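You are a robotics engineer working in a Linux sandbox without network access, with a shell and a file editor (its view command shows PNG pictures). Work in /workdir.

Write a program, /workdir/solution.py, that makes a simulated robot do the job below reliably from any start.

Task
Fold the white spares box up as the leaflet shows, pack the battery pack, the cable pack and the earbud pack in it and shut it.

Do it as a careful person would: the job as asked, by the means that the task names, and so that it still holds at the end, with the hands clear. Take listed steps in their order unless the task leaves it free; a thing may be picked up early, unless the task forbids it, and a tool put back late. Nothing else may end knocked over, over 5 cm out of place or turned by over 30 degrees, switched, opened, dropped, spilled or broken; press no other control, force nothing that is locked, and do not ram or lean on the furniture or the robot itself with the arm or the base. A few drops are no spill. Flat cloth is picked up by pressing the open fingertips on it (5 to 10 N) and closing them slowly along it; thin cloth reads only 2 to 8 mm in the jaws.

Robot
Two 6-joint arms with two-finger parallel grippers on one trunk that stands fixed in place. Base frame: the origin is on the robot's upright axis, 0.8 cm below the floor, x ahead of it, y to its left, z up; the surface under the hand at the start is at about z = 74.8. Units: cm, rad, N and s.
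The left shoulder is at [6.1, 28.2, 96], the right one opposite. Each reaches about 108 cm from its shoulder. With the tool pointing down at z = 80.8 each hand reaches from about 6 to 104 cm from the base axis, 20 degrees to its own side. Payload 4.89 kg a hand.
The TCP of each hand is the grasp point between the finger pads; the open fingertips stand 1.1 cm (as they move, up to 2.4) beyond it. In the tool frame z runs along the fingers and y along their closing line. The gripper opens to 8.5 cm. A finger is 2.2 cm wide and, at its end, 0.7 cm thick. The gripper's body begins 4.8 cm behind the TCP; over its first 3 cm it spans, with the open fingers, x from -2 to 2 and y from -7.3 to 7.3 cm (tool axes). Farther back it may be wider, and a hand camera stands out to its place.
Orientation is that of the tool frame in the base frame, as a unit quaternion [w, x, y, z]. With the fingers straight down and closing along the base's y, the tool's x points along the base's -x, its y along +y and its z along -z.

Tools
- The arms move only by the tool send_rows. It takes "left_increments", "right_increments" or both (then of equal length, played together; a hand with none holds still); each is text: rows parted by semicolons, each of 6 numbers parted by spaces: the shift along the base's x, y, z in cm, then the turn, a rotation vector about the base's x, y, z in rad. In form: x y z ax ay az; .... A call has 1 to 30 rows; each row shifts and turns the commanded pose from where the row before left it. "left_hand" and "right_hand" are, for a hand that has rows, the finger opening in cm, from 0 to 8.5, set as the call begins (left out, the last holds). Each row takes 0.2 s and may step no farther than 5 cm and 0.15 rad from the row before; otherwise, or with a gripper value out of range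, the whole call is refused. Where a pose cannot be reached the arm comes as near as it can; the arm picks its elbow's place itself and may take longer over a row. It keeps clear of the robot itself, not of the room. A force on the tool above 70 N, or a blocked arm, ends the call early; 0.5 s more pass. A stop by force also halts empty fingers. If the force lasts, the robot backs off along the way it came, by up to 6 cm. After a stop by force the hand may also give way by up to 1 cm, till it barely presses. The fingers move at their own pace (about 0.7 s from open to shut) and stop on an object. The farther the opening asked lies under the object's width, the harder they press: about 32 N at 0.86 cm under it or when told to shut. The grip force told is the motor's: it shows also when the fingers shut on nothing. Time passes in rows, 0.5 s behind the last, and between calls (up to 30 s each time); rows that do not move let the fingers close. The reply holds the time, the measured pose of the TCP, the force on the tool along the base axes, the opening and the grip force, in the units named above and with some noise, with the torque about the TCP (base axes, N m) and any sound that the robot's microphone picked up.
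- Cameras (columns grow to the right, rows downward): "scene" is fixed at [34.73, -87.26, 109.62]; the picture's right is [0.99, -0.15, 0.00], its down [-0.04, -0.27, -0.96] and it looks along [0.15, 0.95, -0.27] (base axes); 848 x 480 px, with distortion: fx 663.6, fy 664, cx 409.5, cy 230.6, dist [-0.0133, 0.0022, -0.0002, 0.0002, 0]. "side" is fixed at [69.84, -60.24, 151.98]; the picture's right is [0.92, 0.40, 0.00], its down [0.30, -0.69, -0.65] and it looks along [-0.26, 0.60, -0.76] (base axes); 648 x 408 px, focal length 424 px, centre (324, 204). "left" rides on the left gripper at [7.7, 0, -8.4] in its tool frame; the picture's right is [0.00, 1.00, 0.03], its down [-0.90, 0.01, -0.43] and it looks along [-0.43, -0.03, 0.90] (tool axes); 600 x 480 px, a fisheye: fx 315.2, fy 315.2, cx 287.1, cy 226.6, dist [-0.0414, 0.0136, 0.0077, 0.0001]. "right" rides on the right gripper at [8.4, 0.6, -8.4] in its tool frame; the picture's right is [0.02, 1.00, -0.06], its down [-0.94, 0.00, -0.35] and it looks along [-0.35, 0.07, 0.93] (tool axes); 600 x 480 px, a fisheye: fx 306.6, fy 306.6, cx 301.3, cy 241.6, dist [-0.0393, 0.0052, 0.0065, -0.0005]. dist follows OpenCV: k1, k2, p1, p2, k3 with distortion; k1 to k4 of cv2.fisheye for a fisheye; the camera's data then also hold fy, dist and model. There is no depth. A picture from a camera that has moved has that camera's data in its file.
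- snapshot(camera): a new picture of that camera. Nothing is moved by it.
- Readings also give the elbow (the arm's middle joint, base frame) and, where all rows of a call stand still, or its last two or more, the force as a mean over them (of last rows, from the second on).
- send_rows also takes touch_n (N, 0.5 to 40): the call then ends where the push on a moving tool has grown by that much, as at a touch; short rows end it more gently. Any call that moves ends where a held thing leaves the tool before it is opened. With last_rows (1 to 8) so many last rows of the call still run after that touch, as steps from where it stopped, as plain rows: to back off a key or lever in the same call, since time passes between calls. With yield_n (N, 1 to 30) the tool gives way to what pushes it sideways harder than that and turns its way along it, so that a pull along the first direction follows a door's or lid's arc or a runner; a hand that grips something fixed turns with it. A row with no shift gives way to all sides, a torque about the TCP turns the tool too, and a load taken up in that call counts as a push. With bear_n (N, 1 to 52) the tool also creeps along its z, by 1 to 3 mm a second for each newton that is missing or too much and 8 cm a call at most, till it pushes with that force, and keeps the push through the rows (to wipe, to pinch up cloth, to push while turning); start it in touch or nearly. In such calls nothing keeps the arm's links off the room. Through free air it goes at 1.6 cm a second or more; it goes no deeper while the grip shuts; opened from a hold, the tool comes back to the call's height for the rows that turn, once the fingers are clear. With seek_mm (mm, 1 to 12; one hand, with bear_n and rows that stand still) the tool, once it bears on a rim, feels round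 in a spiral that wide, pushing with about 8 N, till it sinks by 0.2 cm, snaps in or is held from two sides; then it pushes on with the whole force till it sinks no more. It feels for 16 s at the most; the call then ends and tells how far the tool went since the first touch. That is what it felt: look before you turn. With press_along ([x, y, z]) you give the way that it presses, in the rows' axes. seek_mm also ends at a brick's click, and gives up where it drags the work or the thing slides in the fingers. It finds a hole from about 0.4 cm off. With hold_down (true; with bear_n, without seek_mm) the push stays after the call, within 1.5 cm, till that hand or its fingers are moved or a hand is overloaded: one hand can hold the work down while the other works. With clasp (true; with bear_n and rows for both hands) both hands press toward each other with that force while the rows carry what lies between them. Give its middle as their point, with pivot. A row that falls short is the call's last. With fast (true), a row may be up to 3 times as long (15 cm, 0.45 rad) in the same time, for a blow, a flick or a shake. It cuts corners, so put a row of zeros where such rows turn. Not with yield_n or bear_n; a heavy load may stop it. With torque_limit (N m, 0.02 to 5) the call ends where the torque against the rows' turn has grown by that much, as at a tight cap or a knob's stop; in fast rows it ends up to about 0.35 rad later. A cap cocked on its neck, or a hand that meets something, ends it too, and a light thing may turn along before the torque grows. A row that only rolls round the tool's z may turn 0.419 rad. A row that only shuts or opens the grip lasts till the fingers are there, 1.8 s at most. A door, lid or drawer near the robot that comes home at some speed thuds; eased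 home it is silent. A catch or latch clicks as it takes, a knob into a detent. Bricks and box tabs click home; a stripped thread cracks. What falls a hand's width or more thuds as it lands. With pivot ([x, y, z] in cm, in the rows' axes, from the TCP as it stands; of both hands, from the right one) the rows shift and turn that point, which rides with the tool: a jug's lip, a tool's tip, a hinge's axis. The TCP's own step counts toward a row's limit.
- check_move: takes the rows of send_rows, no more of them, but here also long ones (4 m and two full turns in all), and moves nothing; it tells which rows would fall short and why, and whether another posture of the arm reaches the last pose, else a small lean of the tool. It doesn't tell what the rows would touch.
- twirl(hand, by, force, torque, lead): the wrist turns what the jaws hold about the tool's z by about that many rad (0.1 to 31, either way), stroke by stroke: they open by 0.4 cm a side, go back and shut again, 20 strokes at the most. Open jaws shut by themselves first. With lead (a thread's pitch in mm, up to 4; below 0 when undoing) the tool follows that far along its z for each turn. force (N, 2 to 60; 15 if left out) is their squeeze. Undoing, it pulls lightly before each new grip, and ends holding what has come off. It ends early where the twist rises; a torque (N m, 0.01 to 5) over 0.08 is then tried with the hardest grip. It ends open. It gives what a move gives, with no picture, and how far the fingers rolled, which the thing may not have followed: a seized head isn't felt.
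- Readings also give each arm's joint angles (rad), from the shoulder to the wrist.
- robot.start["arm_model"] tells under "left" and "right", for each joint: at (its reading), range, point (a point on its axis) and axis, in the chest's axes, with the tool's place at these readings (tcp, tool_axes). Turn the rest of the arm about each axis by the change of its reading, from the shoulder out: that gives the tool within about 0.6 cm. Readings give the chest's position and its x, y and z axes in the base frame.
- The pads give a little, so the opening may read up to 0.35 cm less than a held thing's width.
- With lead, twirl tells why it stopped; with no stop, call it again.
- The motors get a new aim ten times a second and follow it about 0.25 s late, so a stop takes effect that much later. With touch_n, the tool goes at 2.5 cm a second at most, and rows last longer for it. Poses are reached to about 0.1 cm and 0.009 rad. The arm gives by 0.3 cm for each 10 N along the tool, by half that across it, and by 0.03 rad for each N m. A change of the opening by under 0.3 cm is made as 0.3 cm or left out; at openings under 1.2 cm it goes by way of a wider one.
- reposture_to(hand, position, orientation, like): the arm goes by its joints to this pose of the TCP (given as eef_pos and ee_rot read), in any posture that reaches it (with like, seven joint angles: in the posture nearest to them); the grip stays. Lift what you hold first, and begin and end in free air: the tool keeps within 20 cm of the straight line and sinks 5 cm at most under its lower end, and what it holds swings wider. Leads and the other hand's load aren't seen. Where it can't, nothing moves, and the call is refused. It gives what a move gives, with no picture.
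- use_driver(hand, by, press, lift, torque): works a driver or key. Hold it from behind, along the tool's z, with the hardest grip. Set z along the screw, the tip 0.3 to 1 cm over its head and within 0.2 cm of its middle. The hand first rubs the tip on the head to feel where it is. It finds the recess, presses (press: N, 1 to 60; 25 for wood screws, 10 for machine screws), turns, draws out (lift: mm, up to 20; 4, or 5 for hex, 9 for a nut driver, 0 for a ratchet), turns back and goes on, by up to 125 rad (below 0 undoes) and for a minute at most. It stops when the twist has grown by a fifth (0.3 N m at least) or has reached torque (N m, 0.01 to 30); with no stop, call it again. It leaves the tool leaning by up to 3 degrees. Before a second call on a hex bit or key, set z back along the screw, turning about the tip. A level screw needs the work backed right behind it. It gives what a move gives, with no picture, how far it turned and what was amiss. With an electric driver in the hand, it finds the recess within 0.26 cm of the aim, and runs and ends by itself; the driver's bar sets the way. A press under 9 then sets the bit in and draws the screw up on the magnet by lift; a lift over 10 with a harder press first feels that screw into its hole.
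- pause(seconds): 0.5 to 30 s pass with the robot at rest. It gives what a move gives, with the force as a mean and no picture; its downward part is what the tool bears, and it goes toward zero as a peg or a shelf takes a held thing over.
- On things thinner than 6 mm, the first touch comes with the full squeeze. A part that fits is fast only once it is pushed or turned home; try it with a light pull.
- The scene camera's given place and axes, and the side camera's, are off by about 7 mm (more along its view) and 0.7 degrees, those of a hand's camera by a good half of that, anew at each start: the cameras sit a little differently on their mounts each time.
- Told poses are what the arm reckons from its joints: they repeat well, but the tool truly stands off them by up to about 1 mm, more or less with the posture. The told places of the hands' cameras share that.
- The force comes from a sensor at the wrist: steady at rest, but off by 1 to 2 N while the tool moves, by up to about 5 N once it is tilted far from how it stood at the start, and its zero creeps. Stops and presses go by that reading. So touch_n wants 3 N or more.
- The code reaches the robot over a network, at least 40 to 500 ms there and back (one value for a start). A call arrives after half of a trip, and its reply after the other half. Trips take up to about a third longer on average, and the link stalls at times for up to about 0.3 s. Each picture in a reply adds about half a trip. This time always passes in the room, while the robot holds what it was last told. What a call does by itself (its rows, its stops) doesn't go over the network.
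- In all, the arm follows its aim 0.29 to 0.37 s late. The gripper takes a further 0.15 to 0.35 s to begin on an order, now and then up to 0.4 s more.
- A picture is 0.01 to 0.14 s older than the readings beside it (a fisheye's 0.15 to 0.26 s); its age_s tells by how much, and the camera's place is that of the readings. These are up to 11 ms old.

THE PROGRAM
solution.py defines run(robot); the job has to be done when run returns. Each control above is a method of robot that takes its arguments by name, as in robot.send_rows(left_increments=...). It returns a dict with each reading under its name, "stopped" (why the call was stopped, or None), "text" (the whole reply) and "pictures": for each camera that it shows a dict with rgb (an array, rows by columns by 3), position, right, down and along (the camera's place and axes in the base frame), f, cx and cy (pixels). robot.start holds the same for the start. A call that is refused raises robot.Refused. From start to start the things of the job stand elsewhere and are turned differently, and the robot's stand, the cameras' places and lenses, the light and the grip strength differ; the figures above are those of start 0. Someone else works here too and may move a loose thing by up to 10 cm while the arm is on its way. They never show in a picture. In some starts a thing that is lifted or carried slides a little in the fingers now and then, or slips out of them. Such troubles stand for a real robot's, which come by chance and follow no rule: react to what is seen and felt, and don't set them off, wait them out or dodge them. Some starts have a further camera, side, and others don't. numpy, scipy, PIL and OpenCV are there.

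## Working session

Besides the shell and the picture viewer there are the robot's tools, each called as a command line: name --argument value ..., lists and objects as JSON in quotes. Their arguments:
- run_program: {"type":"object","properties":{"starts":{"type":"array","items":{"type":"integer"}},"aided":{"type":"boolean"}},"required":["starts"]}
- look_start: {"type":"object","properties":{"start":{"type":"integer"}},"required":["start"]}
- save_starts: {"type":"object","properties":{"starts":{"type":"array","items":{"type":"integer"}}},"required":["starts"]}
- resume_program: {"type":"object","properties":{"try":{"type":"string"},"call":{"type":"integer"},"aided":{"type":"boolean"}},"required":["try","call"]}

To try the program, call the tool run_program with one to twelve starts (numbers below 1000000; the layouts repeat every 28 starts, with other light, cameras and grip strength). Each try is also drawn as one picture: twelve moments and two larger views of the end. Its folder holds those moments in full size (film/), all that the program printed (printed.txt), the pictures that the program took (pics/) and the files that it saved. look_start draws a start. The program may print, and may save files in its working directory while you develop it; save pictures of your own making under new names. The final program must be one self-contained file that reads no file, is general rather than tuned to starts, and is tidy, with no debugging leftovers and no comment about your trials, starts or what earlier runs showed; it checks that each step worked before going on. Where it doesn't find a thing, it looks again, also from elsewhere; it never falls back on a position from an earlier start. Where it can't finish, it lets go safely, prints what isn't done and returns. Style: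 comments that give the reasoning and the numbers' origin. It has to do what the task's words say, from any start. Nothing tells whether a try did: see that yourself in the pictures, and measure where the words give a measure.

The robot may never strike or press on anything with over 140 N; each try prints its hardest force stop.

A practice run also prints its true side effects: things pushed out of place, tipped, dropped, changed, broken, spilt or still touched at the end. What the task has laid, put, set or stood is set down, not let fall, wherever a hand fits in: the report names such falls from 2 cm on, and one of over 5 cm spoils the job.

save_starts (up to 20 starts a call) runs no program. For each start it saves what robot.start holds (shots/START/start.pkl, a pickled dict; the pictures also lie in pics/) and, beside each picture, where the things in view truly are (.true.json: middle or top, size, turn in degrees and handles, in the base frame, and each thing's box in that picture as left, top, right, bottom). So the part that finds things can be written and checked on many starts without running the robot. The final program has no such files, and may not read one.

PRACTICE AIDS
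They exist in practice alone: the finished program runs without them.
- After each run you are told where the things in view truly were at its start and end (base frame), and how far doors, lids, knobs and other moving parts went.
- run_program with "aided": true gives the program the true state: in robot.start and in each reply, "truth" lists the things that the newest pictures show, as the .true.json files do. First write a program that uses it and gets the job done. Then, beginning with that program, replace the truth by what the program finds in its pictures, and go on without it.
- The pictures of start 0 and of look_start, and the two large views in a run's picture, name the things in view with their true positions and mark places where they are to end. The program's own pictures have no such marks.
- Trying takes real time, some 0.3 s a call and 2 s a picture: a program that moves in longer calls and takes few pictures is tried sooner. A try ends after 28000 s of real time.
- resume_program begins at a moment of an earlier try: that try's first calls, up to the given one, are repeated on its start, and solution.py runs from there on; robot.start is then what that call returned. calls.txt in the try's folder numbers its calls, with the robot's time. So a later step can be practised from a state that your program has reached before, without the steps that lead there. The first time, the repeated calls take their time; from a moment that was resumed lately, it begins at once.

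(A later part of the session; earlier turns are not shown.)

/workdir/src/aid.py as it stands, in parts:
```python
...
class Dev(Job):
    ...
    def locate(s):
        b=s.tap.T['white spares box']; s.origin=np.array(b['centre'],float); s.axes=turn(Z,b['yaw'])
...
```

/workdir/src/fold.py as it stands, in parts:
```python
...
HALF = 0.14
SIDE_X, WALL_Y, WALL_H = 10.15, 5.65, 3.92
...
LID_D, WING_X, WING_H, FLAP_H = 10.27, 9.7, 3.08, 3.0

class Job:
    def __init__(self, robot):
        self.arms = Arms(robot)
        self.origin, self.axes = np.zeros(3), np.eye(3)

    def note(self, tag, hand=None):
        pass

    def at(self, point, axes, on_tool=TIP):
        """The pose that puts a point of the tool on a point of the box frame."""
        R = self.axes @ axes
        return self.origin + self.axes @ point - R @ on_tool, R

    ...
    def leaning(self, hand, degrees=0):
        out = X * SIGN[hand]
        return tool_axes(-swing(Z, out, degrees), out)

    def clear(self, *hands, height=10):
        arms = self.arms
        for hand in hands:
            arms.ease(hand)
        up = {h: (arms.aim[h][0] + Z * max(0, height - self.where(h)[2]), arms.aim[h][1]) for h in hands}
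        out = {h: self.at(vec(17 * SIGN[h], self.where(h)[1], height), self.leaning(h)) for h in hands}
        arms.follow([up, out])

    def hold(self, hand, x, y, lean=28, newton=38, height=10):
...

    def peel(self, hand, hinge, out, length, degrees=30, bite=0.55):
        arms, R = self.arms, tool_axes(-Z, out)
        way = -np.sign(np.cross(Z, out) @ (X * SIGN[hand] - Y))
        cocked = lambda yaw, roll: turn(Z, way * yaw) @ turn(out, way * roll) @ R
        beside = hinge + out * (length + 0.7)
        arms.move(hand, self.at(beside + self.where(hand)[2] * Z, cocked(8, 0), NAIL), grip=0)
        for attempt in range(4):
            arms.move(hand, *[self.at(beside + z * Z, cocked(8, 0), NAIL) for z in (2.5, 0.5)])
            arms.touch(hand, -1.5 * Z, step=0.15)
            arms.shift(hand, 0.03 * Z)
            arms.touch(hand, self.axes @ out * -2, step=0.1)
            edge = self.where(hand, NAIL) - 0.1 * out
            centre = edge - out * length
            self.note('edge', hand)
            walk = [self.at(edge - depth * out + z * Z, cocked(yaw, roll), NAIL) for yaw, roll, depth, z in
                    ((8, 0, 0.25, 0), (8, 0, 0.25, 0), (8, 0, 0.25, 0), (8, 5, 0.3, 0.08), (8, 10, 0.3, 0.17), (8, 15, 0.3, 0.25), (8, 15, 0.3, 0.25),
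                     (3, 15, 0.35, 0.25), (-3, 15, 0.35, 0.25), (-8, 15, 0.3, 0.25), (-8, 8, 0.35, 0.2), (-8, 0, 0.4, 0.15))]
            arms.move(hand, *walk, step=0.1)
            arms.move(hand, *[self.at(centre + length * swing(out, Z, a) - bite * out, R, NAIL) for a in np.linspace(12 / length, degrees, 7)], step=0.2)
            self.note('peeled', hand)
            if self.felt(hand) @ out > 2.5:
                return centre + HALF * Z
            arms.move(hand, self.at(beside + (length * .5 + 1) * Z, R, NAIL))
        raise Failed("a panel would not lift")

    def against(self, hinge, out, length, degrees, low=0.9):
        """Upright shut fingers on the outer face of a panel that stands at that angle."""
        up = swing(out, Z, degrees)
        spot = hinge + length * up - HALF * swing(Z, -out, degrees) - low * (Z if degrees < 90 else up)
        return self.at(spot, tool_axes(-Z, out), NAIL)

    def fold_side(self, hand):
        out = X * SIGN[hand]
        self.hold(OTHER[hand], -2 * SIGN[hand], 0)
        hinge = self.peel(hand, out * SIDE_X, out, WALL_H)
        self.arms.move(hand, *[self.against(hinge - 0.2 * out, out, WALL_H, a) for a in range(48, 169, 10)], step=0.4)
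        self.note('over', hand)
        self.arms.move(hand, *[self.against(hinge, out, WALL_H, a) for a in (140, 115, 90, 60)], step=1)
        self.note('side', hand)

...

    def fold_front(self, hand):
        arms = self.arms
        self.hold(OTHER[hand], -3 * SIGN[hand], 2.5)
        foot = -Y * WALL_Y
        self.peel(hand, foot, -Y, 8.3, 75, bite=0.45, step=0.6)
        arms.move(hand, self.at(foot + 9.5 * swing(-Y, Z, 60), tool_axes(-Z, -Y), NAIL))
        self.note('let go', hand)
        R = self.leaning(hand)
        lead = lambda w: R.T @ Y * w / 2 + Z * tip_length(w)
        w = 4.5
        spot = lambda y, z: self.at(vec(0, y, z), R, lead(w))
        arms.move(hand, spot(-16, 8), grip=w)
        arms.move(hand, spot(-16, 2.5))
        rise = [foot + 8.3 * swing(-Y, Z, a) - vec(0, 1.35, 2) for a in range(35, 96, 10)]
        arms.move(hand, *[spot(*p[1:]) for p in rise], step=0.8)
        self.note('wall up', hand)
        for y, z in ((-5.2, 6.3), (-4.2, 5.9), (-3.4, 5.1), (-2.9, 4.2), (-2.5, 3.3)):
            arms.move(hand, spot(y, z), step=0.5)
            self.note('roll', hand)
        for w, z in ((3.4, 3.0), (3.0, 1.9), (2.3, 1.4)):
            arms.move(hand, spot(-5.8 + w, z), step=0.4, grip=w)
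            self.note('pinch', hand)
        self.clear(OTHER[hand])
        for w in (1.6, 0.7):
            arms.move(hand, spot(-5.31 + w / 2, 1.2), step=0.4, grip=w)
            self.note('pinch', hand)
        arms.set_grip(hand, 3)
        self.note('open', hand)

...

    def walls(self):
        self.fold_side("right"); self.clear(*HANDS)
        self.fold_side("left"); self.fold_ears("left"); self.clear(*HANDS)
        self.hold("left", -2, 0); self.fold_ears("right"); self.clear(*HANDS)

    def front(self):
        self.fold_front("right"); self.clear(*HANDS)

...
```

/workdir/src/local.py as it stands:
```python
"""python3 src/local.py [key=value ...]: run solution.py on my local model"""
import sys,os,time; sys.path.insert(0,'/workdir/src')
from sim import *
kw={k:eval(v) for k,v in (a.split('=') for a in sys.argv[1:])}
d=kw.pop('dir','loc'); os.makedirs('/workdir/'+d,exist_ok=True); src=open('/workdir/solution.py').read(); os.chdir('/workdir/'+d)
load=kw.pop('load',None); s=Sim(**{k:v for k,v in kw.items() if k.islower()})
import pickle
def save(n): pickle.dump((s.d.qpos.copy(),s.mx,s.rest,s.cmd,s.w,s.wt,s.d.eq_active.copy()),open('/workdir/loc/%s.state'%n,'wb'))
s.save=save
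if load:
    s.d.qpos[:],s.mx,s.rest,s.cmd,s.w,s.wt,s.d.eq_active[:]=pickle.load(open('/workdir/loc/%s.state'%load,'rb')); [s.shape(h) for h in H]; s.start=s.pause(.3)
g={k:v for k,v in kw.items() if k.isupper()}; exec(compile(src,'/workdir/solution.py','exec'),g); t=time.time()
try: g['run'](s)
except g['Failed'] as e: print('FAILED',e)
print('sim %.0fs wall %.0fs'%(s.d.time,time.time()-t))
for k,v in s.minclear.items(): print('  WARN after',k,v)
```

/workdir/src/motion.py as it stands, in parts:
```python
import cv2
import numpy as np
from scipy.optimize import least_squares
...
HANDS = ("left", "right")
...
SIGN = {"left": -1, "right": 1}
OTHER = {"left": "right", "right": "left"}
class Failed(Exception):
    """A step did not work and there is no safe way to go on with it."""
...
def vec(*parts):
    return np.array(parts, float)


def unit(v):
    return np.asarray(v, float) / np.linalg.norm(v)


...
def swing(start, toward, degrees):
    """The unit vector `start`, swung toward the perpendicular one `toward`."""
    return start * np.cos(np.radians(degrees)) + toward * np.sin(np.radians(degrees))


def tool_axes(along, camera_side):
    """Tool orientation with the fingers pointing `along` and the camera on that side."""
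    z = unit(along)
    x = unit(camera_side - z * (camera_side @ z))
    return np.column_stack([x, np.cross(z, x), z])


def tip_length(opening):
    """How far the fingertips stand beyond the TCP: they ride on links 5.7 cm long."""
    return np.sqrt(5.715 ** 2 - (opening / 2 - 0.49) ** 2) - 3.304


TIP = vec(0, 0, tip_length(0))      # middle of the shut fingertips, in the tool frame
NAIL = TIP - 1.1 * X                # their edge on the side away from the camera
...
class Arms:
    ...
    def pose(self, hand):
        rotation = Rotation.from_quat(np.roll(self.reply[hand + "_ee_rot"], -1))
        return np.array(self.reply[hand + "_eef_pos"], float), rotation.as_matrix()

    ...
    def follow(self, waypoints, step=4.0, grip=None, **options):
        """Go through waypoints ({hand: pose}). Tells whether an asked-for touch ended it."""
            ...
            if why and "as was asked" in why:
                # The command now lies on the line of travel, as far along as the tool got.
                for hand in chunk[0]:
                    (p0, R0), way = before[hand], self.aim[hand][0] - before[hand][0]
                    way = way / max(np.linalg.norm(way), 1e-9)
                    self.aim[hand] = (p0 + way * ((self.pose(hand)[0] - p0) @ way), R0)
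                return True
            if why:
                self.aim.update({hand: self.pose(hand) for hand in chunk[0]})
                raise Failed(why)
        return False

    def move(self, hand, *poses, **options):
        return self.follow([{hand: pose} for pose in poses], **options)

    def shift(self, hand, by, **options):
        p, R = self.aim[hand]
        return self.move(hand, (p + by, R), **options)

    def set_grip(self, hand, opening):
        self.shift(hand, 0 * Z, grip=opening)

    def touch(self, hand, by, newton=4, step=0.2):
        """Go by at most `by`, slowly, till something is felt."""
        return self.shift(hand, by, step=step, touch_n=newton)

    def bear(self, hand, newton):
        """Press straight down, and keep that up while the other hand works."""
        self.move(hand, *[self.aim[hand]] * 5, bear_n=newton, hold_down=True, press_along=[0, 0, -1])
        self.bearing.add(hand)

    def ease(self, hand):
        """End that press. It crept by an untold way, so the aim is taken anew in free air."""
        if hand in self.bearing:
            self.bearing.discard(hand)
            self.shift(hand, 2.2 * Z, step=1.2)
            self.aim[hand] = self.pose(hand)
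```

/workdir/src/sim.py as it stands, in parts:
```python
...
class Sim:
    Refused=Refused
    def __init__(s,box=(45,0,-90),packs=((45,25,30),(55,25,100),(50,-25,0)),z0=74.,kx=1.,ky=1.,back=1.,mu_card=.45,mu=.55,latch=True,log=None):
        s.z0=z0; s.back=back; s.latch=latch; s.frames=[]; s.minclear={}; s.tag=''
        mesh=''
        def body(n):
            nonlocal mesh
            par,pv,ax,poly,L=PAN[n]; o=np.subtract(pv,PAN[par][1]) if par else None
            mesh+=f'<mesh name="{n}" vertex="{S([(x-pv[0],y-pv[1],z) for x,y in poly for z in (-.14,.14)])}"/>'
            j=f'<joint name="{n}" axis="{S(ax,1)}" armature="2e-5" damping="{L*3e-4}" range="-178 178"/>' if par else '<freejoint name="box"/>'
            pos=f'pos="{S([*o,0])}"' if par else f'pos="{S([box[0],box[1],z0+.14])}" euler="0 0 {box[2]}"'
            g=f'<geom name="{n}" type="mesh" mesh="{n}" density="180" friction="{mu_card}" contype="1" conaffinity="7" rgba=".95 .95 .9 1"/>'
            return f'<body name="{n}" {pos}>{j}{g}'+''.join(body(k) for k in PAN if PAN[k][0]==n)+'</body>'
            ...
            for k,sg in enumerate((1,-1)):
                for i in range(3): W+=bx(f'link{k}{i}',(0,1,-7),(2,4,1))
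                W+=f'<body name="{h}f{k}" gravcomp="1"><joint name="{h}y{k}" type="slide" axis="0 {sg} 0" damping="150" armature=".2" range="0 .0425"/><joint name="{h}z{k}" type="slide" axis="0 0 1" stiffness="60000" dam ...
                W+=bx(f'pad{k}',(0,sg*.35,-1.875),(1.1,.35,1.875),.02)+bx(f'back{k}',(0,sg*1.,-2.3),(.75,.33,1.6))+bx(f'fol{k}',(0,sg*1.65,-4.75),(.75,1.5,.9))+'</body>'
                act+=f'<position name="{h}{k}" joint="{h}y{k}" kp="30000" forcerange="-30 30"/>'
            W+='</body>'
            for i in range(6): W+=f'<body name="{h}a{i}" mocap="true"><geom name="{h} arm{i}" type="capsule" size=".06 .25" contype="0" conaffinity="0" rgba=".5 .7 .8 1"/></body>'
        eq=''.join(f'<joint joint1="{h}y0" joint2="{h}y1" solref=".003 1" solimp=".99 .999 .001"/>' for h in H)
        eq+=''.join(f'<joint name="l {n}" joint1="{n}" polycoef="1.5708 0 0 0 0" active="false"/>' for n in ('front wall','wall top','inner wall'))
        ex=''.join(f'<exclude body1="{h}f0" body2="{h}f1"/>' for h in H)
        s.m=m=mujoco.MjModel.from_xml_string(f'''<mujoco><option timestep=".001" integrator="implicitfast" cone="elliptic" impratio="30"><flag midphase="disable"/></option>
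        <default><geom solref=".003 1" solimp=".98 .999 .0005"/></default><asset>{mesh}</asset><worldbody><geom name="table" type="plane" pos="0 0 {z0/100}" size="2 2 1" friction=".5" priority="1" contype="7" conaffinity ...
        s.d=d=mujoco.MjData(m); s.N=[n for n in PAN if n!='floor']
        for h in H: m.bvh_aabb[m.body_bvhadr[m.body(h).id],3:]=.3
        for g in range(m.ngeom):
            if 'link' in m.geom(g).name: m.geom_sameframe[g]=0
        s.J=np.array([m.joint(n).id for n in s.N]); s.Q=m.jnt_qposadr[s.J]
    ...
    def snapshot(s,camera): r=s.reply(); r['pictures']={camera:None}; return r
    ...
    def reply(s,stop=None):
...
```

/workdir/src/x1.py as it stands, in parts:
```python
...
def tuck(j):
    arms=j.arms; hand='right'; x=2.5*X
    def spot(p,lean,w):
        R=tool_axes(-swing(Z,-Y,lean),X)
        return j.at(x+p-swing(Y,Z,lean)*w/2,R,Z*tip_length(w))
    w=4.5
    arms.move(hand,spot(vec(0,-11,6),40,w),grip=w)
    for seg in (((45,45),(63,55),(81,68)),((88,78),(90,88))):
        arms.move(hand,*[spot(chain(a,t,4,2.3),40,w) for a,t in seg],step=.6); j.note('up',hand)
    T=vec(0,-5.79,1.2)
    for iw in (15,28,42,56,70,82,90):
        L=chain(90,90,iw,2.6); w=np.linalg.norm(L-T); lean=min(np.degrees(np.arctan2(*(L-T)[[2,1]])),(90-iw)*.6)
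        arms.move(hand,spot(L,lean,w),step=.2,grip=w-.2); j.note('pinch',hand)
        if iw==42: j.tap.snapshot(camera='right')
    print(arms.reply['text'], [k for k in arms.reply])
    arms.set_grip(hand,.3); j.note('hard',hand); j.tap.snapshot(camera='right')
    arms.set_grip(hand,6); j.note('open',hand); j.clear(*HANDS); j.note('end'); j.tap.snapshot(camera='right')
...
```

resume_program --try "021_start3" --call 68 --aided true

```text
start 3: the program ran to its end; ended at 212 s after 8 calls; force stops 0; side effects: order box is still touched; order box front is still touched; order box inner is still touched; picture: runs/022_start3/film.png
truly, at the start (base frame, cm): white spares box middle [62.2, -1.9, 73.5], turned -107.0 degrees; battery pack middle [49.9, 27.8, 74.2], turned 90.0 degrees; white spares box inside top [62.3, -2.0, 73.6], turned -107.0 degrees; cable pack middle [50.0, 17.7, 74.1], turned -162.0 degrees; earbud pack middle [47.3, -26.2, 74.1], turned -39.0 degrees; white spares box right side middle [58.6, -13.5, 73.5], turned to 0.0 degrees (shut 90.0, open 0.0); white spares box right back ear middle [65.8, -15.7, 73.5], turned to 0.0 degrees (shut 90.0, open 0.0); white spares box right front ear middle [51.2, -11.2, 73.5], turned to 0.0 degrees (shut 90.0, open 0.0); white spares box right lid wing middle [73.2, -17.0, 73.5], turned to 0.0 degrees (shut 90.0, open 0.0); white spares box back wall middle [69.5, -4.2, 73.5], turned to -0.0 degrees (shut 90.0, open 0.0); white spares box front wall middle [54.9, 0.3, 73.5], turned to -0.0 degrees (shut 90.0, open 0.0); white spares box lid middle [76.2, -6.3, 73.5], turned to -0.0 degrees (shut 90.0, open 0.0); white spares box wall top middle [52.7, 1.0, 73.5], turned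 to -0.0 degrees (shut 90.0, open 0.0); white spares box left front ear middle [58.4, 11.9, 73.5], turned to 0.0 degrees (shut 90.0, open 0.0); white spares box inner wall middle [50.6, 1.7, 73.5], turned to 0.0 degrees (shut 90.0, open 0.0); white spares box left side middle [65.8, 9.6, 73.5], turned to 0.0 degrees (shut 90.0, open 0.0)
truly, at the end (base frame, cm): white spares box middle [63.1, -2.1, 73.5], turned -106.0 degrees; battery pack middle [49.9, 27.8, 74.2], turned 90.0 degrees; white spares box inside top [63.2, -2.1, 73.6], turned -106.0 degrees; cable pack middle [50.0, 17.7, 74.1], turned -162.0 degrees; earbud pack middle [47.3, -26.2, 74.1], turned -39.0 degrees; white spares box wall top middle [58.0, -0.6, 77.3], turned to 96.4 degrees (shut 90.0, open 0.0); white spares box front wall middle [57.7, -0.5, 75.5], turned to 90.8 degrees (shut 90.0, open 0.0); white spares box inner wall middle [59.6, -1.1, 75.9], turned to 38.6 degrees (shut 90.0, open 0.0); white spares box left back ear middle [70.8, 4.0, 75.4], turned to 79.0 degrees (shut 90.0, open 0.0); white spares box left side middle [65.9, 7.7, 75.5], turned to 90.4 degrees (shut 90.0, open 0.0); white spares box right front ear middle [56.0, -8.0, 75.4], turned to 93.6 degrees (shut 90.0, open 0.0); white spares box left front ear middle [60.3, 6.8, 75.4], turned to 93.5 degrees (shut 90.0, open 0.0); white spares box back wall middle [70.4, -4.2, 73.5], turned to 0.1 degrees (shut 90.0, open 0.0); white spares box right side middle [60.3, -11.8, 75.5], turned to 90.4 degrees (shut 90.0, open 0.0); white spares box right back ear middle [66.4, -11.3, 75.4], turned to 79.2 degrees (shut 90.0, open 0.0); white spares box lid middle [77.2, -6.2, 73.5], turned to 0.1 degrees (shut 90.0, open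 0.0)
truly, parts that move: white spares box right side turns from 90 (shut) to 0 (open) degrees: 0 at the start, 0 to 92.5 on the way, 90.4 at the end; white spares box right back ear turns from 90 (shut) to 0 (open) degrees: 0 at the start, 0 to 79.2 on the way, 79.2 at the end; white spares box right front ear turns from 90 (shut) to 0 (open) degrees: 0 at the start, 0 to 112.3 on the way, 93.6 at the end; white spares box right lid wing turns from 90 (shut) to 0 (open) degrees: 0 at the start, 0 to 0 on the way, 0 at the end; white spares box back wall turns from 90 (shut) to 0 (open) degrees: -0 at the start, -0 to 0.1 on the way, 0.1 at the end; white spares box front wall turns from 90 (shut) to 0 (open) degrees: -0 at the start, -0.2 to 93.1 on the way, 90.8 at the end; white spares box lid turns from 90 (shut) to 0 (open) degrees: -0 at the start, -0 to 0.1 on the way, 0.1 at the end; white spares box wall top turns from 90 (shut) to 0 (open) degrees: -0 at the start, -0 to 96.4 on the way, 96.4 at the end
stopped in row 1 (right hand): the held thing left the tool; the commanded pose is now the measured one
```

```bash
cd /workdir && cat > lg <<'EOF'
#!/bin/sh
d=$(ls -d runs/$1*); sed 's/O([^)]*) //' $d/log.txt | grep -v -E "${2:-hold|edge}"; tail -1 $d/calls.txt
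EOF
chmod +x lg; ./lg 022
```

```text
0 start lbe=79 ls=77 iw=2 wt=43 lfe=78 fw=41 rfe=79 rbe=79 box=0.0,0.0,0.0/-106/0 
2 up r(2.5,-5.5,4.0) F(3.1,-3.7,2.0) w4.48 ls=76 iw=4 wt=61 lfe=97 fw=84 rfe=96 rs=77 
3 up r(2.4,-4.4,3.0) F(3.7,-5.1,10.5) w4.61 ls=81 iw=11 wt=66 lfe=113 fw=93 rfe=112 rs=82 box=0.0,0.1,0.0/-106/0 
4 pinch r(2.4,-4.2,3.2) F(5.7,-7.8,17.4) w3.97 ls=83 iw=17 wt=68 lfe=114 rs=83 
5 pinch r(2.4,-4.2,3.2) F(6.5,-7.5,23.6) w3.52 ls=85 iw=22 wt=69 fw=92 rs=85 
6 pinch r(2.4,-4.2,3.2) F(7.4,-4.1,30.1) w3.20 ls=87 iw=28 wt=68 rs=86 
76 211.8 s send_rows
```

```bash
cd /workdir && python3 - <<'EOF'
p='src/motion.py'; s=open(p).read()
s=s.replace('''                self.aim.update({hand: self.pose(hand) for hand in chunk[0]})
                raise Failed(why)
''','''                self.aim.update({hand: self.pose(hand) for hand in chunk[0]})
                if "left the tool" not in why:
                    raise Failed(why)
                # Card that gives way between the jaws reads like that too, so go on.
                row = first + int(re.search(r"row (\\d+)", why).group(1)) - 1
                return self.follow(rows[row:], step * 1.01, grip, **options)
''').replace("import cv2\n","import re\n\nimport cv2\n")
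open(p,'w').write(s)
EOF
sed -i 's/for seg in (((45,45),(63,55),(81,68)),((88,78),(90,88)))/for seg in (((45,45),(58,60),(68,78)),((74,88),(82,92)))/' src/x1.py; ./mk x1
```

```text
(no output)
```

resume_program --try "021_start3" --call 68 --aided true

```text
start 3: the program ran to its end; ended at 228 s after 17 calls; force stops 0; side effects: none; picture: runs/023_start3/film.png
truly, at the start (base frame, cm): white spares box middle [62.2, -1.9, 73.5], turned -107.0 degrees; battery pack middle [49.9, 27.8, 74.2], turned 90.0 degrees; white spares box inside top [62.3, -2.0, 73.6], turned -107.0 degrees; cable pack middle [50.0, 17.7, 74.1], turned -162.0 degrees; earbud pack middle [47.3, -26.2, 74.1], turned -39.0 degrees; white spares box right side middle [58.6, -13.5, 73.5], turned to 0.0 degrees (shut 90.0, open 0.0); white spares box right back ear middle [65.8, -15.7, 73.5], turned to 0.0 degrees (shut 90.0, open 0.0); white spares box right front ear middle [51.2, -11.2, 73.5], turned to 0.0 degrees (shut 90.0, open 0.0); white spares box right lid wing middle [73.2, -17.0, 73.5], turned to 0.0 degrees (shut 90.0, open 0.0); white spares box back wall middle [69.5, -4.2, 73.5], turned to -0.0 degrees (shut 90.0, open 0.0); white spares box front wall middle [54.9, 0.3, 73.5], turned to -0.0 degrees (shut 90.0, open 0.0); white spares box lid middle [76.2, -6.3, 73.5], turned to -0.0 degrees (shut 90.0, open 0.0); white spares box wall top middle [52.7, 1.0, 73.5], turned to -0.0 degrees (shut 90.0, open 0.0); white spares box left front ear middle [58.4, 11.9, 73.5], turned to 0.0 degrees (shut 90.0, open 0.0); white spares box inner wall middle [50.6, 1.7, 73.5], turned to 0.0 degrees (shut 90.0, open 0.0); white spares box left side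 middle [65.8, 9.6, 73.5], turned to 0.0 degrees (shut 90.0, open 0.0)
truly, at the end (base frame, cm): white spares box middle [63.0, -2.0, 73.5], turned -106.0 degrees; battery pack middle [49.9, 27.8, 74.2], turned 90.0 degrees; white spares box inside top [63.2, -2.1, 73.6], turned -106.0 degrees; cable pack middle [50.0, 17.7, 74.1], turned -162.0 degrees; earbud pack middle [47.3, -26.2, 74.1], turned -39.0 degrees; white spares box left side middle [65.9, 8.1, 75.4], turned to 80.1 degrees (shut 90.0, open 0.0); white spares box right side middle [60.1, -12.1, 75.4], turned to 81.0 degrees (shut 90.0, open 0.0); white spares box right front ear middle [55.3, -8.2, 75.8], turned to 80.2 degrees (shut 90.0, open 0.0); white spares box left back ear middle [70.8, 4.4, 75.8], turned to 79.0 degrees (shut 90.0, open 0.0); white spares box left front ear middle [59.7, 7.4, 75.8], turned to 79.6 degrees (shut 90.0, open 0.0); white spares box right back ear middle [66.2, -11.6, 75.7], turned to 79.2 degrees (shut 90.0, open 0.0); white spares box inner wall middle [57.1, -0.3, 78.0], turned to 57.5 degrees (shut 90.0, open 0.0); white spares box wall top middle [55.3, 0.2, 76.9], turned to 45.9 degrees (shut 90.0, open 0.0); white spares box left lid wing middle [80.5, 4.5, 73.5], turned to 0.0 degrees (shut 90.0, open 0.0); white spares box front wall middle [56.4, -0.1, 75.1], turned to 52.8 degrees (shut 90.0, open 0.0); white spares box back wall middle [70.3, -4.1, 73.5], turned to -0.0 degrees (shut 90.0, open 0.0)
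truly, parts that move: white spares box right side turns from 90 (shut) to 0 (open) degrees: 0 at the start, 0 to 92 on the way, 81 at the end; white spares box right back ear turns from 90 (shut) to 0 (open) degrees: 0 at the start, 0 to 79.2 on the way, 79.2 at the end; white spares box right front ear turns from 90 (shut) to 0 (open) degrees: 0 at the start, 0 to 116.5 on the way, 80.2 at the end; white spares box right lid wing turns from 90 (shut) to 0 (open) degrees: 0 at the start, 0 to 0 on the way, 0 at the end; white spares box back wall turns from 90 (shut) to 0 (open) degrees: -0 at the start, -0 to 0.1 on the way, -0 at the end; white spares box front wall turns from 90 (shut) to 0 (open) degrees: -0 at the start, -0 to 92 on the way, 52.8 at the end; white spares box lid turns from 90 (shut) to 0 (open) degrees: -0 at the start, -0 to 0.1 on the way, 0.1 at the end; white spares box wall top turns from 90 (shut) to 0 (open) degrees: -0 at the start, -0 to 82.8 on the way, 45.9 at the end
time_s: 215.9
left_eef_pos: [66.22, 2.77, 76.15]
left_ee_rot: [-0.174, 0.166, 0.966, -0.097]
left_ft_force: [-1.2, 0.7, 39.0]
left_still pressing with: 38
left_wrist_torque: [-0.06, -0.14, -0.04]
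left_opening: 0.0
left_grip_force: 23.0
left_joint angles: [0.309, 0.922, 0.0, 1.19, 1.784, 1.333, -0.072]
left_elbow: [37.98, 31.1, 121.68]
right_eef_pos: [57.3, -2.99, 77.78]
right_ee_rot: [0.002, -0.602, 0.799, -0.007]
right_ft_force: [-1.1, -1.4, 11.3]
right_wrist_torque: [-0.1, -0.48, -0.19]
right_opening: 1.34
right_grip_force: 33.0
right_joint angles: [0.445, 0.648, 0.0, 1.721, 2.375, 1.585, -0.846]
right_elbow: [28.79, -30.31, 129.89]
right joints allow a turn about the tool's z of: [3.84, -2.094]
chest position: [-0.09, 0.01, 96.03]
chest axes: [[1.0, 0.0, 0.0011], [0.0, 1.0, 0.0], [-0.0011, 0.0, 1.0]] ['stopped', 'text', 'time_s', 'left_eef_pos', 'left_ee_rot', 'left_ft_force', 'left_still pressing with', 'left_wrist_torque', 'left_opening', 'left_grip_force', 'left_joint angles', 'left_elbow', 'right_eef_pos', 'right_ee_rot', 'right_ft_force', 'right_wrist_torque', 'right_opening', 'right_grip_force', 'right_joint angles', 'right_elbow', "right joints allow a turn about the tool's z of", 'chest position', 'chest axes', 'truth', 'pictures']
```

```bash
cd /workdir && ./lg 023
```

```text
0 start lbe=79 ls=77 iw=2 wt=43 lfe=78 fw=41 rfe=79 rbe=79 box=0.0,0.0,0.0/-106/0 
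2 up r(2.5,-6.4,3.9) F(2.2,-3.1,1.9) w4.48 ls=76 iw=4 wt=67 lfe=85 fw=74 rfe=84 rs=76 
3 up r(2.5,-4.9,3.1) F(2.4,-2.0,6.0) w4.54 ls=80 iw=7 wt=72 lfe=110 fw=88 rfe=109 rs=81 
4 pinch r(2.4,-4.2,2.9) F(4.5,-5.7,13.8) w4.03 ls=87 iw=10 wt=80 lfe=117 fw=92 rfe=115 rs=87 box=0.0,0.1,0.0/-106/0 
5 pinch r(2.4,-4.3,3.0) F(5.1,-5.8,19.6) w3.58 ls=89 iw=11 wt=81 lfe=118 rfe=116 rs=88 
6 pinch r(2.4,-4.3,3.1) F(6.6,-4.5,28.2) w3.07 ls=90 iw=13 wt=82 lfe=119 rs=90 
8 pinch r(2.4,-4.3,3.1) F(6.1,1.9,32.2) w2.91 ls=92 iw=19 lfe=118 rs=92 
9 pinch r(2.4,-4.3,3.2) F(7.4,4.1,35.3) w2.85 iw=23 wt=80 lfe=116 rfe=115 
10 pinch r(2.4,-4.3,3.2) F(6.0,10.2,36.7) w2.75 iw=34 wt=74 lfe=114 rfe=113 
11 pinch r(2.4,-5.2,1.9) F(1.6,-0.7,11.3) w1.34 ls=88 iw=93 wt=76 lfe=89 fw=89 rfe=90 rs=88 
12 hard r(2.4,-5.2,1.9) F(1.5,-1.2,12.2) w1.25 iw=100 wt=72 rfe=89 
14 open r(2.5,-5.3,2.4) F(-0.2,-0.3,-0.6) w6.02 ls=80 iw=58 wt=46 lfe=80 fw=53 rfe=80 rs=81 
16 end box=-0.1,0.0,0.0/-106/0 
85 228.1 s snapshot
```

```bash
cd /workdir
cp src/x1.py src/x0.py
python3 - <<'EOF'
p='src/sim.py'; s=open(p).read()
s=s.replace('range="-178 178"','range="-178 {160 if n.endswith("side") else 178}"').replace('mu_card=.45','mu_card=.6')
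s=s.replace('polycoef="1.5708 0 0 0 0"','solref=".003 1" solimp=".99 .999 .001" polycoef="1.5708 0 0 0 0"')
open(p,'w').write(s)
p='src/fold.py'; s=open(p).read()
a=s.index('    def fold_front'); b=s.index('    def walls'); c=s.index('    def front(')
s=s[:a]+s[b:c]
a=s.index('    def peel'); b=s.index('    def fold_side')
t=s[a:b].replace("arms, R = self.arms, tool_axes(-Z, out)","arms, (R, nail) = self.arms, facing(out)").replace("tool_axes(-Z, out), NAIL","*facing(out)").replace("NAIL","nail")
s=s[:a]+t+s[b:]
s=s.replace('''class Job:''','''def facing(out):
    camera = -Y if abs(out @ Y) > 0.5 else out
    return tool_axes(-Z, camera), TIP - 1.1 * (camera @ out) * X


def chain(fw,wt,iw,r=3.7):
    d=lambda a: swing(-Y,Z,a)
    return -Y*WALL_Y+WALL_H*d(fw)+.68*d(fw+wt)+r*d(fw+wt+iw)-HALF*swing(Z,Y,fw+wt+iw)


class Job:''').replace('range(48, 169, 10)','range(48, 179, 10)')
s+='''    def hold2(j,hand,x,y,R,newton=38,z=0):
        arms=j.arms; low=TIP+vec(-1.1*np.sign(round(R[2,0],3)),-.7*np.sign(round(R[2,1],3)),0)
        arms.move(hand, j.at(vec(x,y,10),R,low), j.at(vec(x,y,z+3),R,low), j.at(vec(x,y,z+.9),R,low), grip=0)
        arms.touch(hand,-1.5*Z,step=.3); arms.bear(hand,newton); j.note('hold',hand)

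    def nudge(j):
        P=lambda x,z:{h:j.at(vec(x*SIGN[h],0,z),j.leaning(h),NAIL) for h in HANDS}
        j.arms.follow([P(13,6),P(13,3)],grip=0); j.arms.follow([P(9.9,3)],step=.5); j.note('nudge','right')
        j.arms.follow([P(13,3)],step=1); j.note('rest'); j.clear(*HANDS)

    def front(j):
        arms=j.arms; hand='right'; x=2.5*X
        j.hold2('left',-5.5,2,tool_axes(-unit(Z+.36*Y-.25*X),-Y))
        R=tool_axes(-Z,-Y)
        j.peel(hand,x-Y*9.57,-Y,4.38,55)
        arms.move(hand,j.at(x+vec(0,-8.3,3.6),R,NAIL),step=.3); j.note('curl',hand); j.locate()
        R=tool_axes(-swing(Z,-Y,22),-Y)
        arms.move(hand,j.at(x+vec(0,-11.4,2.5),R,NAIL),j.at(x+vec(0,-11,.9),R,NAIL),step=.8)
        arms.move(hand,*[j.at(x+chain(a,52,0,.4),R,NAIL) for a in (2,10,15,20,30,40,50,60,70,80,92)],step=.3); j.note('raise',hand)
        arms.move(hand,j.at(x+chain(65,52,0,.5),R,NAIL),j.at(x+vec(0,-11.5,4.5),R,NAIL),step=1); j.note('rest',hand); j.locate()
        w=5
        arms.move(hand,j.jaw(vec(0,-11.5,7),55,w),grip=w)
        for seg in (((45,45),(65,52),(80,57)),((90,60),)):
            arms.move(hand,*[j.jaw(chain(a,t,2,2.7),55,w) for a,t in seg],step=.6); j.note('up',hand)
        T=vec(0,-5.79,1.4)
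        for wt,iw in ((75,5),(88,12),(90,25),(90,40),(90,55),(88,72)):
            L=chain(90,wt,iw,2.8); w=np.linalg.norm(L-T); lean=np.degrees(np.arctan2(*(L-T)[[2,1]]))
            arms.move(hand,j.jaw(L,max(lean,0),w),step=.2,grip=w-.2); j.note('pinch',hand)

    def jaw(j,p,lean,w):
        R=tool_axes(-swing(Z,-Y,lean),X)
        return j.at(2.5*X+p-swing(Y,Z,lean)*w/2,R,Z*tip_length(w))

    def latch(j):
        arms=j.arms; hand='right'
        for w,g in ((2.0,2.0),(1.4,1.2),(1.,0)):
            arms.move(hand,j.jaw(vec(0,-5.79+w,.55),0,w),step=.2,grip=g); j.note('latch',hand)
        print([l for l in arms.reply['text'].split('\\n') if not l.startswith(('left','right','chest'))])
        arms.set_grip(hand,6); j.note('open',hand); j.clear(*HANDS)

    def leaf(j,hand,hinge,out,length,degrees):
        hinge=j.peel(hand,hinge,out,length)
        for seg in (range(45,min(degrees,150)+1,10),range(155,degrees+1,10)):
            if seg: j.arms.move(hand,*[j.against(hinge-.15*out,out,length,a,.8) for a in seg],step=.4); j.note('over',hand)
        j.arms.move(hand,*[j.against(hinge,out,length,a,.8) for a in range(min(degrees,170)-20,49,-25)],step=1); j.note('rest',hand)

    def lid(j,bw,la,r,x=0):
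        return x*X+Y*WALL_Y+WALL_H*swing(Y,Z,bw)+r*swing(Y,Z,bw+la)-HALF*swing(Z,-Y,bw+la)
'''
open(p,'w').write(s)
EOF
cat > src/main.py <<'EOF'
def leaves(j,flap=185):
    for h in HANDS:
        j.hold(OTHER[h],-2*SIGN[h],15.5); j.leaf(h,vec(WING_X*SIGN[h],15.6,0),X*SIGN[h],WING_H,185); j.clear(*HANDS); j.locate()
    j.hold2('left',-5.5,14,tool_axes(-unit(Z-.3*X),-Y)); j.leaf('right',vec(3,19.84,0),Y,3.0,flap); j.clear(*HANDS); j.locate()
def shut(j):
    a=j.arms; R,nail=facing(Y); h='right'
    j.hold2('left',-5.5,0,tool_axes(-unit(Z-.3*X-.2*Y),-Y))
    j.peel(h,vec(3,5.65,0),Y,14.33,20,.4)
    a.move(h,*[j.against(vec(3,5.65,0),Y,14.19,t,.5) for t in range(25,66,5)],step=.6); j.note('up',h)
    a.move(h,*[j.against(vec(3,5.65,0),Y,14.19,t,.5+(t-65)*.09) for t in range(70,96,5)],step=.6); j.note('up',h)
    a.move(h,*[j.against(vec(3,5.65,0),Y,14.19,t,3) for t in range(85,34,-10)],step=2); j.note('rest',h)
    a.ease('left'); a.shift('left',6*Z); j.locate()
    j.hold2('left',-6,-5.3,tool_axes(-unit(Z-.5*X-.3*Y),-X),25,z=4)
    R=tool_axes(-swing(Z,X,15),X); low=TIP-.7*np.sign(R[1,1])*Y+1.1*X
    a.move(h,j.at(j.lid(35,0,10,3)+2*Y,R,low))
    a.move(h,*[j.at(j.lid(t,0,8.5,3)+.5*Y,R,low) for t in range(40,91,10)],step=1); j.note('up',h)
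    for seg in ((10,20,30),(40,45)):
        a.move(h,*[j.at(j.lid(91,t,8.5-t*.02,3),R,low) for t in seg],step=.5); j.note('lid',h)
    a.ease('left'); a.shift('left',j.axes@vec(-10,-4,2)); j.note('free',h)
    for seg in ((55,),(65,),(72,),(80,),(88,),(92,)):
        a.move(h,*[j.at(j.lid(91,t,7.6,3),R,low) for t in seg],step=.4); j.note('lid',h)
    for k in range(3): a.shift(h,Z*(1+k)); j.note('off',h)
def run(robot):
    j=Dev(robot); T=j.tap.T
    if 'left_still pressing with' in robot.start: j.arms.bearing.add('left')
    j.locate(); now=lambda n:T.get(n,{'now':0})['now']
    try:
        if now('left side')<30: j.clear(*HANDS); j.walls(); j.locate(); j.nudge(); j.save('walls')
        if now('front wall')<30: j.locate(); j.front()
        if now('wall top')<85 or j.arms.bearing: j.latch(); j.save('front')
        j.tap.snapshot(camera='right'); j.locate(); j.note('front')
        if now('front wall')<80: return
        if now('lid flap')<30: leaves(j); j.save('leaves')
        shut(j)
    except Failed as e: print(e)
EOF
./mk && python3 src/local.py && sed 's/O([^)]*) //' loc/log.txt | grep -v -E "hold|edge|ear|peeled" | cut -c1-120 | tail -42
```

```text
['']
sim 159s wall 53s
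12 over r(8.1,-0.0,0.6) F(4.5,-0.2,12.4) rs=171 rfe=-62 rbe=-62 
13 side r(13.3,0.0,2.5) F(0.0,0.0,0.0) rs=100 rfe=-27 rbe=-28 
26 over l(-8.2,-0.0,0.6) F(-3.7,-0.2,12.5) ls=171 lfe=-61 lbe=-62 
27 side l(-13.4,0.0,2.5) F(0.0,0.0,0.0) ls=99 lfe=-27 lbe=-28 
30 rest l(-7.9,-7.2,6.2) F(0.0,0.0,0.0) ls=99 lfe=-27 lbe=-28 
33 rest l(-7.9,7.2,6.2) F(0.0,0.0,0.0) ls=99 lfe=-27 lbe=-28 
41 rest r(7.9,-7.2,6.2) F(0.0,0.0,0.0) rs=100 rfe=-27 rbe=-28 
44 rest r(7.9,7.2,6.2) F(0.0,0.0,0.0) rs=100 rfe=-27 rbe=-28 
48 nudge r(11.0,0.0,3.0) F(0.0,0.0,0.0) box=0.0,0.0,0.0/-90/0 
49 rest  
61 curl r(2.5,-9.5,3.6) F(-0.4,-5.2,1.6) wt=88 iw=15 
64 raise r(2.5,-5.8,4.3) F(-0.0,-3.0,2.6) fw=9 wt=109 iw=16 box=0.0,0.0,0.0/-90/0 
65 rest r(2.5,-12.5,4.1) F(0.0,0.0,0.0) fw=3 wt=54 iw=6 
67 up r(2.5,-5.5,4.3) F(-0.0,-5.7,4.3) w5.00 fw=5 wt=136 iw=14 
68 up r(2.5,-4.3,3.7) F(-0.0,-3.1,4.2) w4.99 fw=4 wt=152 iw=15 
69 pinch r(2.5,-3.9,3.2) F(-0.1,1.3,5.3) w4.63 fw=1 wt=151 
70 pinch r(2.5,-3.9,2.6) F(-0.1,1.1,5.3) w4.01 fw=0 wt=150 
71 pinch r(2.5,-4.0,2.3) F(0.1,1.1,5.3) w3.51 wt=148 
72 pinch r(2.5,-4.2,1.9) F(-0.0,0.6,4.6) w2.96 fw=2 
73 pinch r(2.5,-4.5,1.7) F(-0.0,0.9,4.3) w2.35  
74 pinch r(2.5,-4.8,1.5) F(0.1,1.1,4.4) w1.71  
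75 latch r(2.5,-4.7,0.7) F(-0.1,2.1,5.8) w1.99 wt=156 iw=18 
76 latch r(2.5,-5.0,0.7) F(0.0,2.6,5.7) w1.19  
77 latch r(2.5,-5.2,0.7) F(0.2,3.3,5.2) fw=3 
78 open r(2.5,-5.4,1.3) F(0.4,-4.3,4.3) w6.01 fw=0 wt=131 iw=10 
81 front fw=3 wt=87 iw=6 box=0.0,0.0,0.0/-89/0 
```

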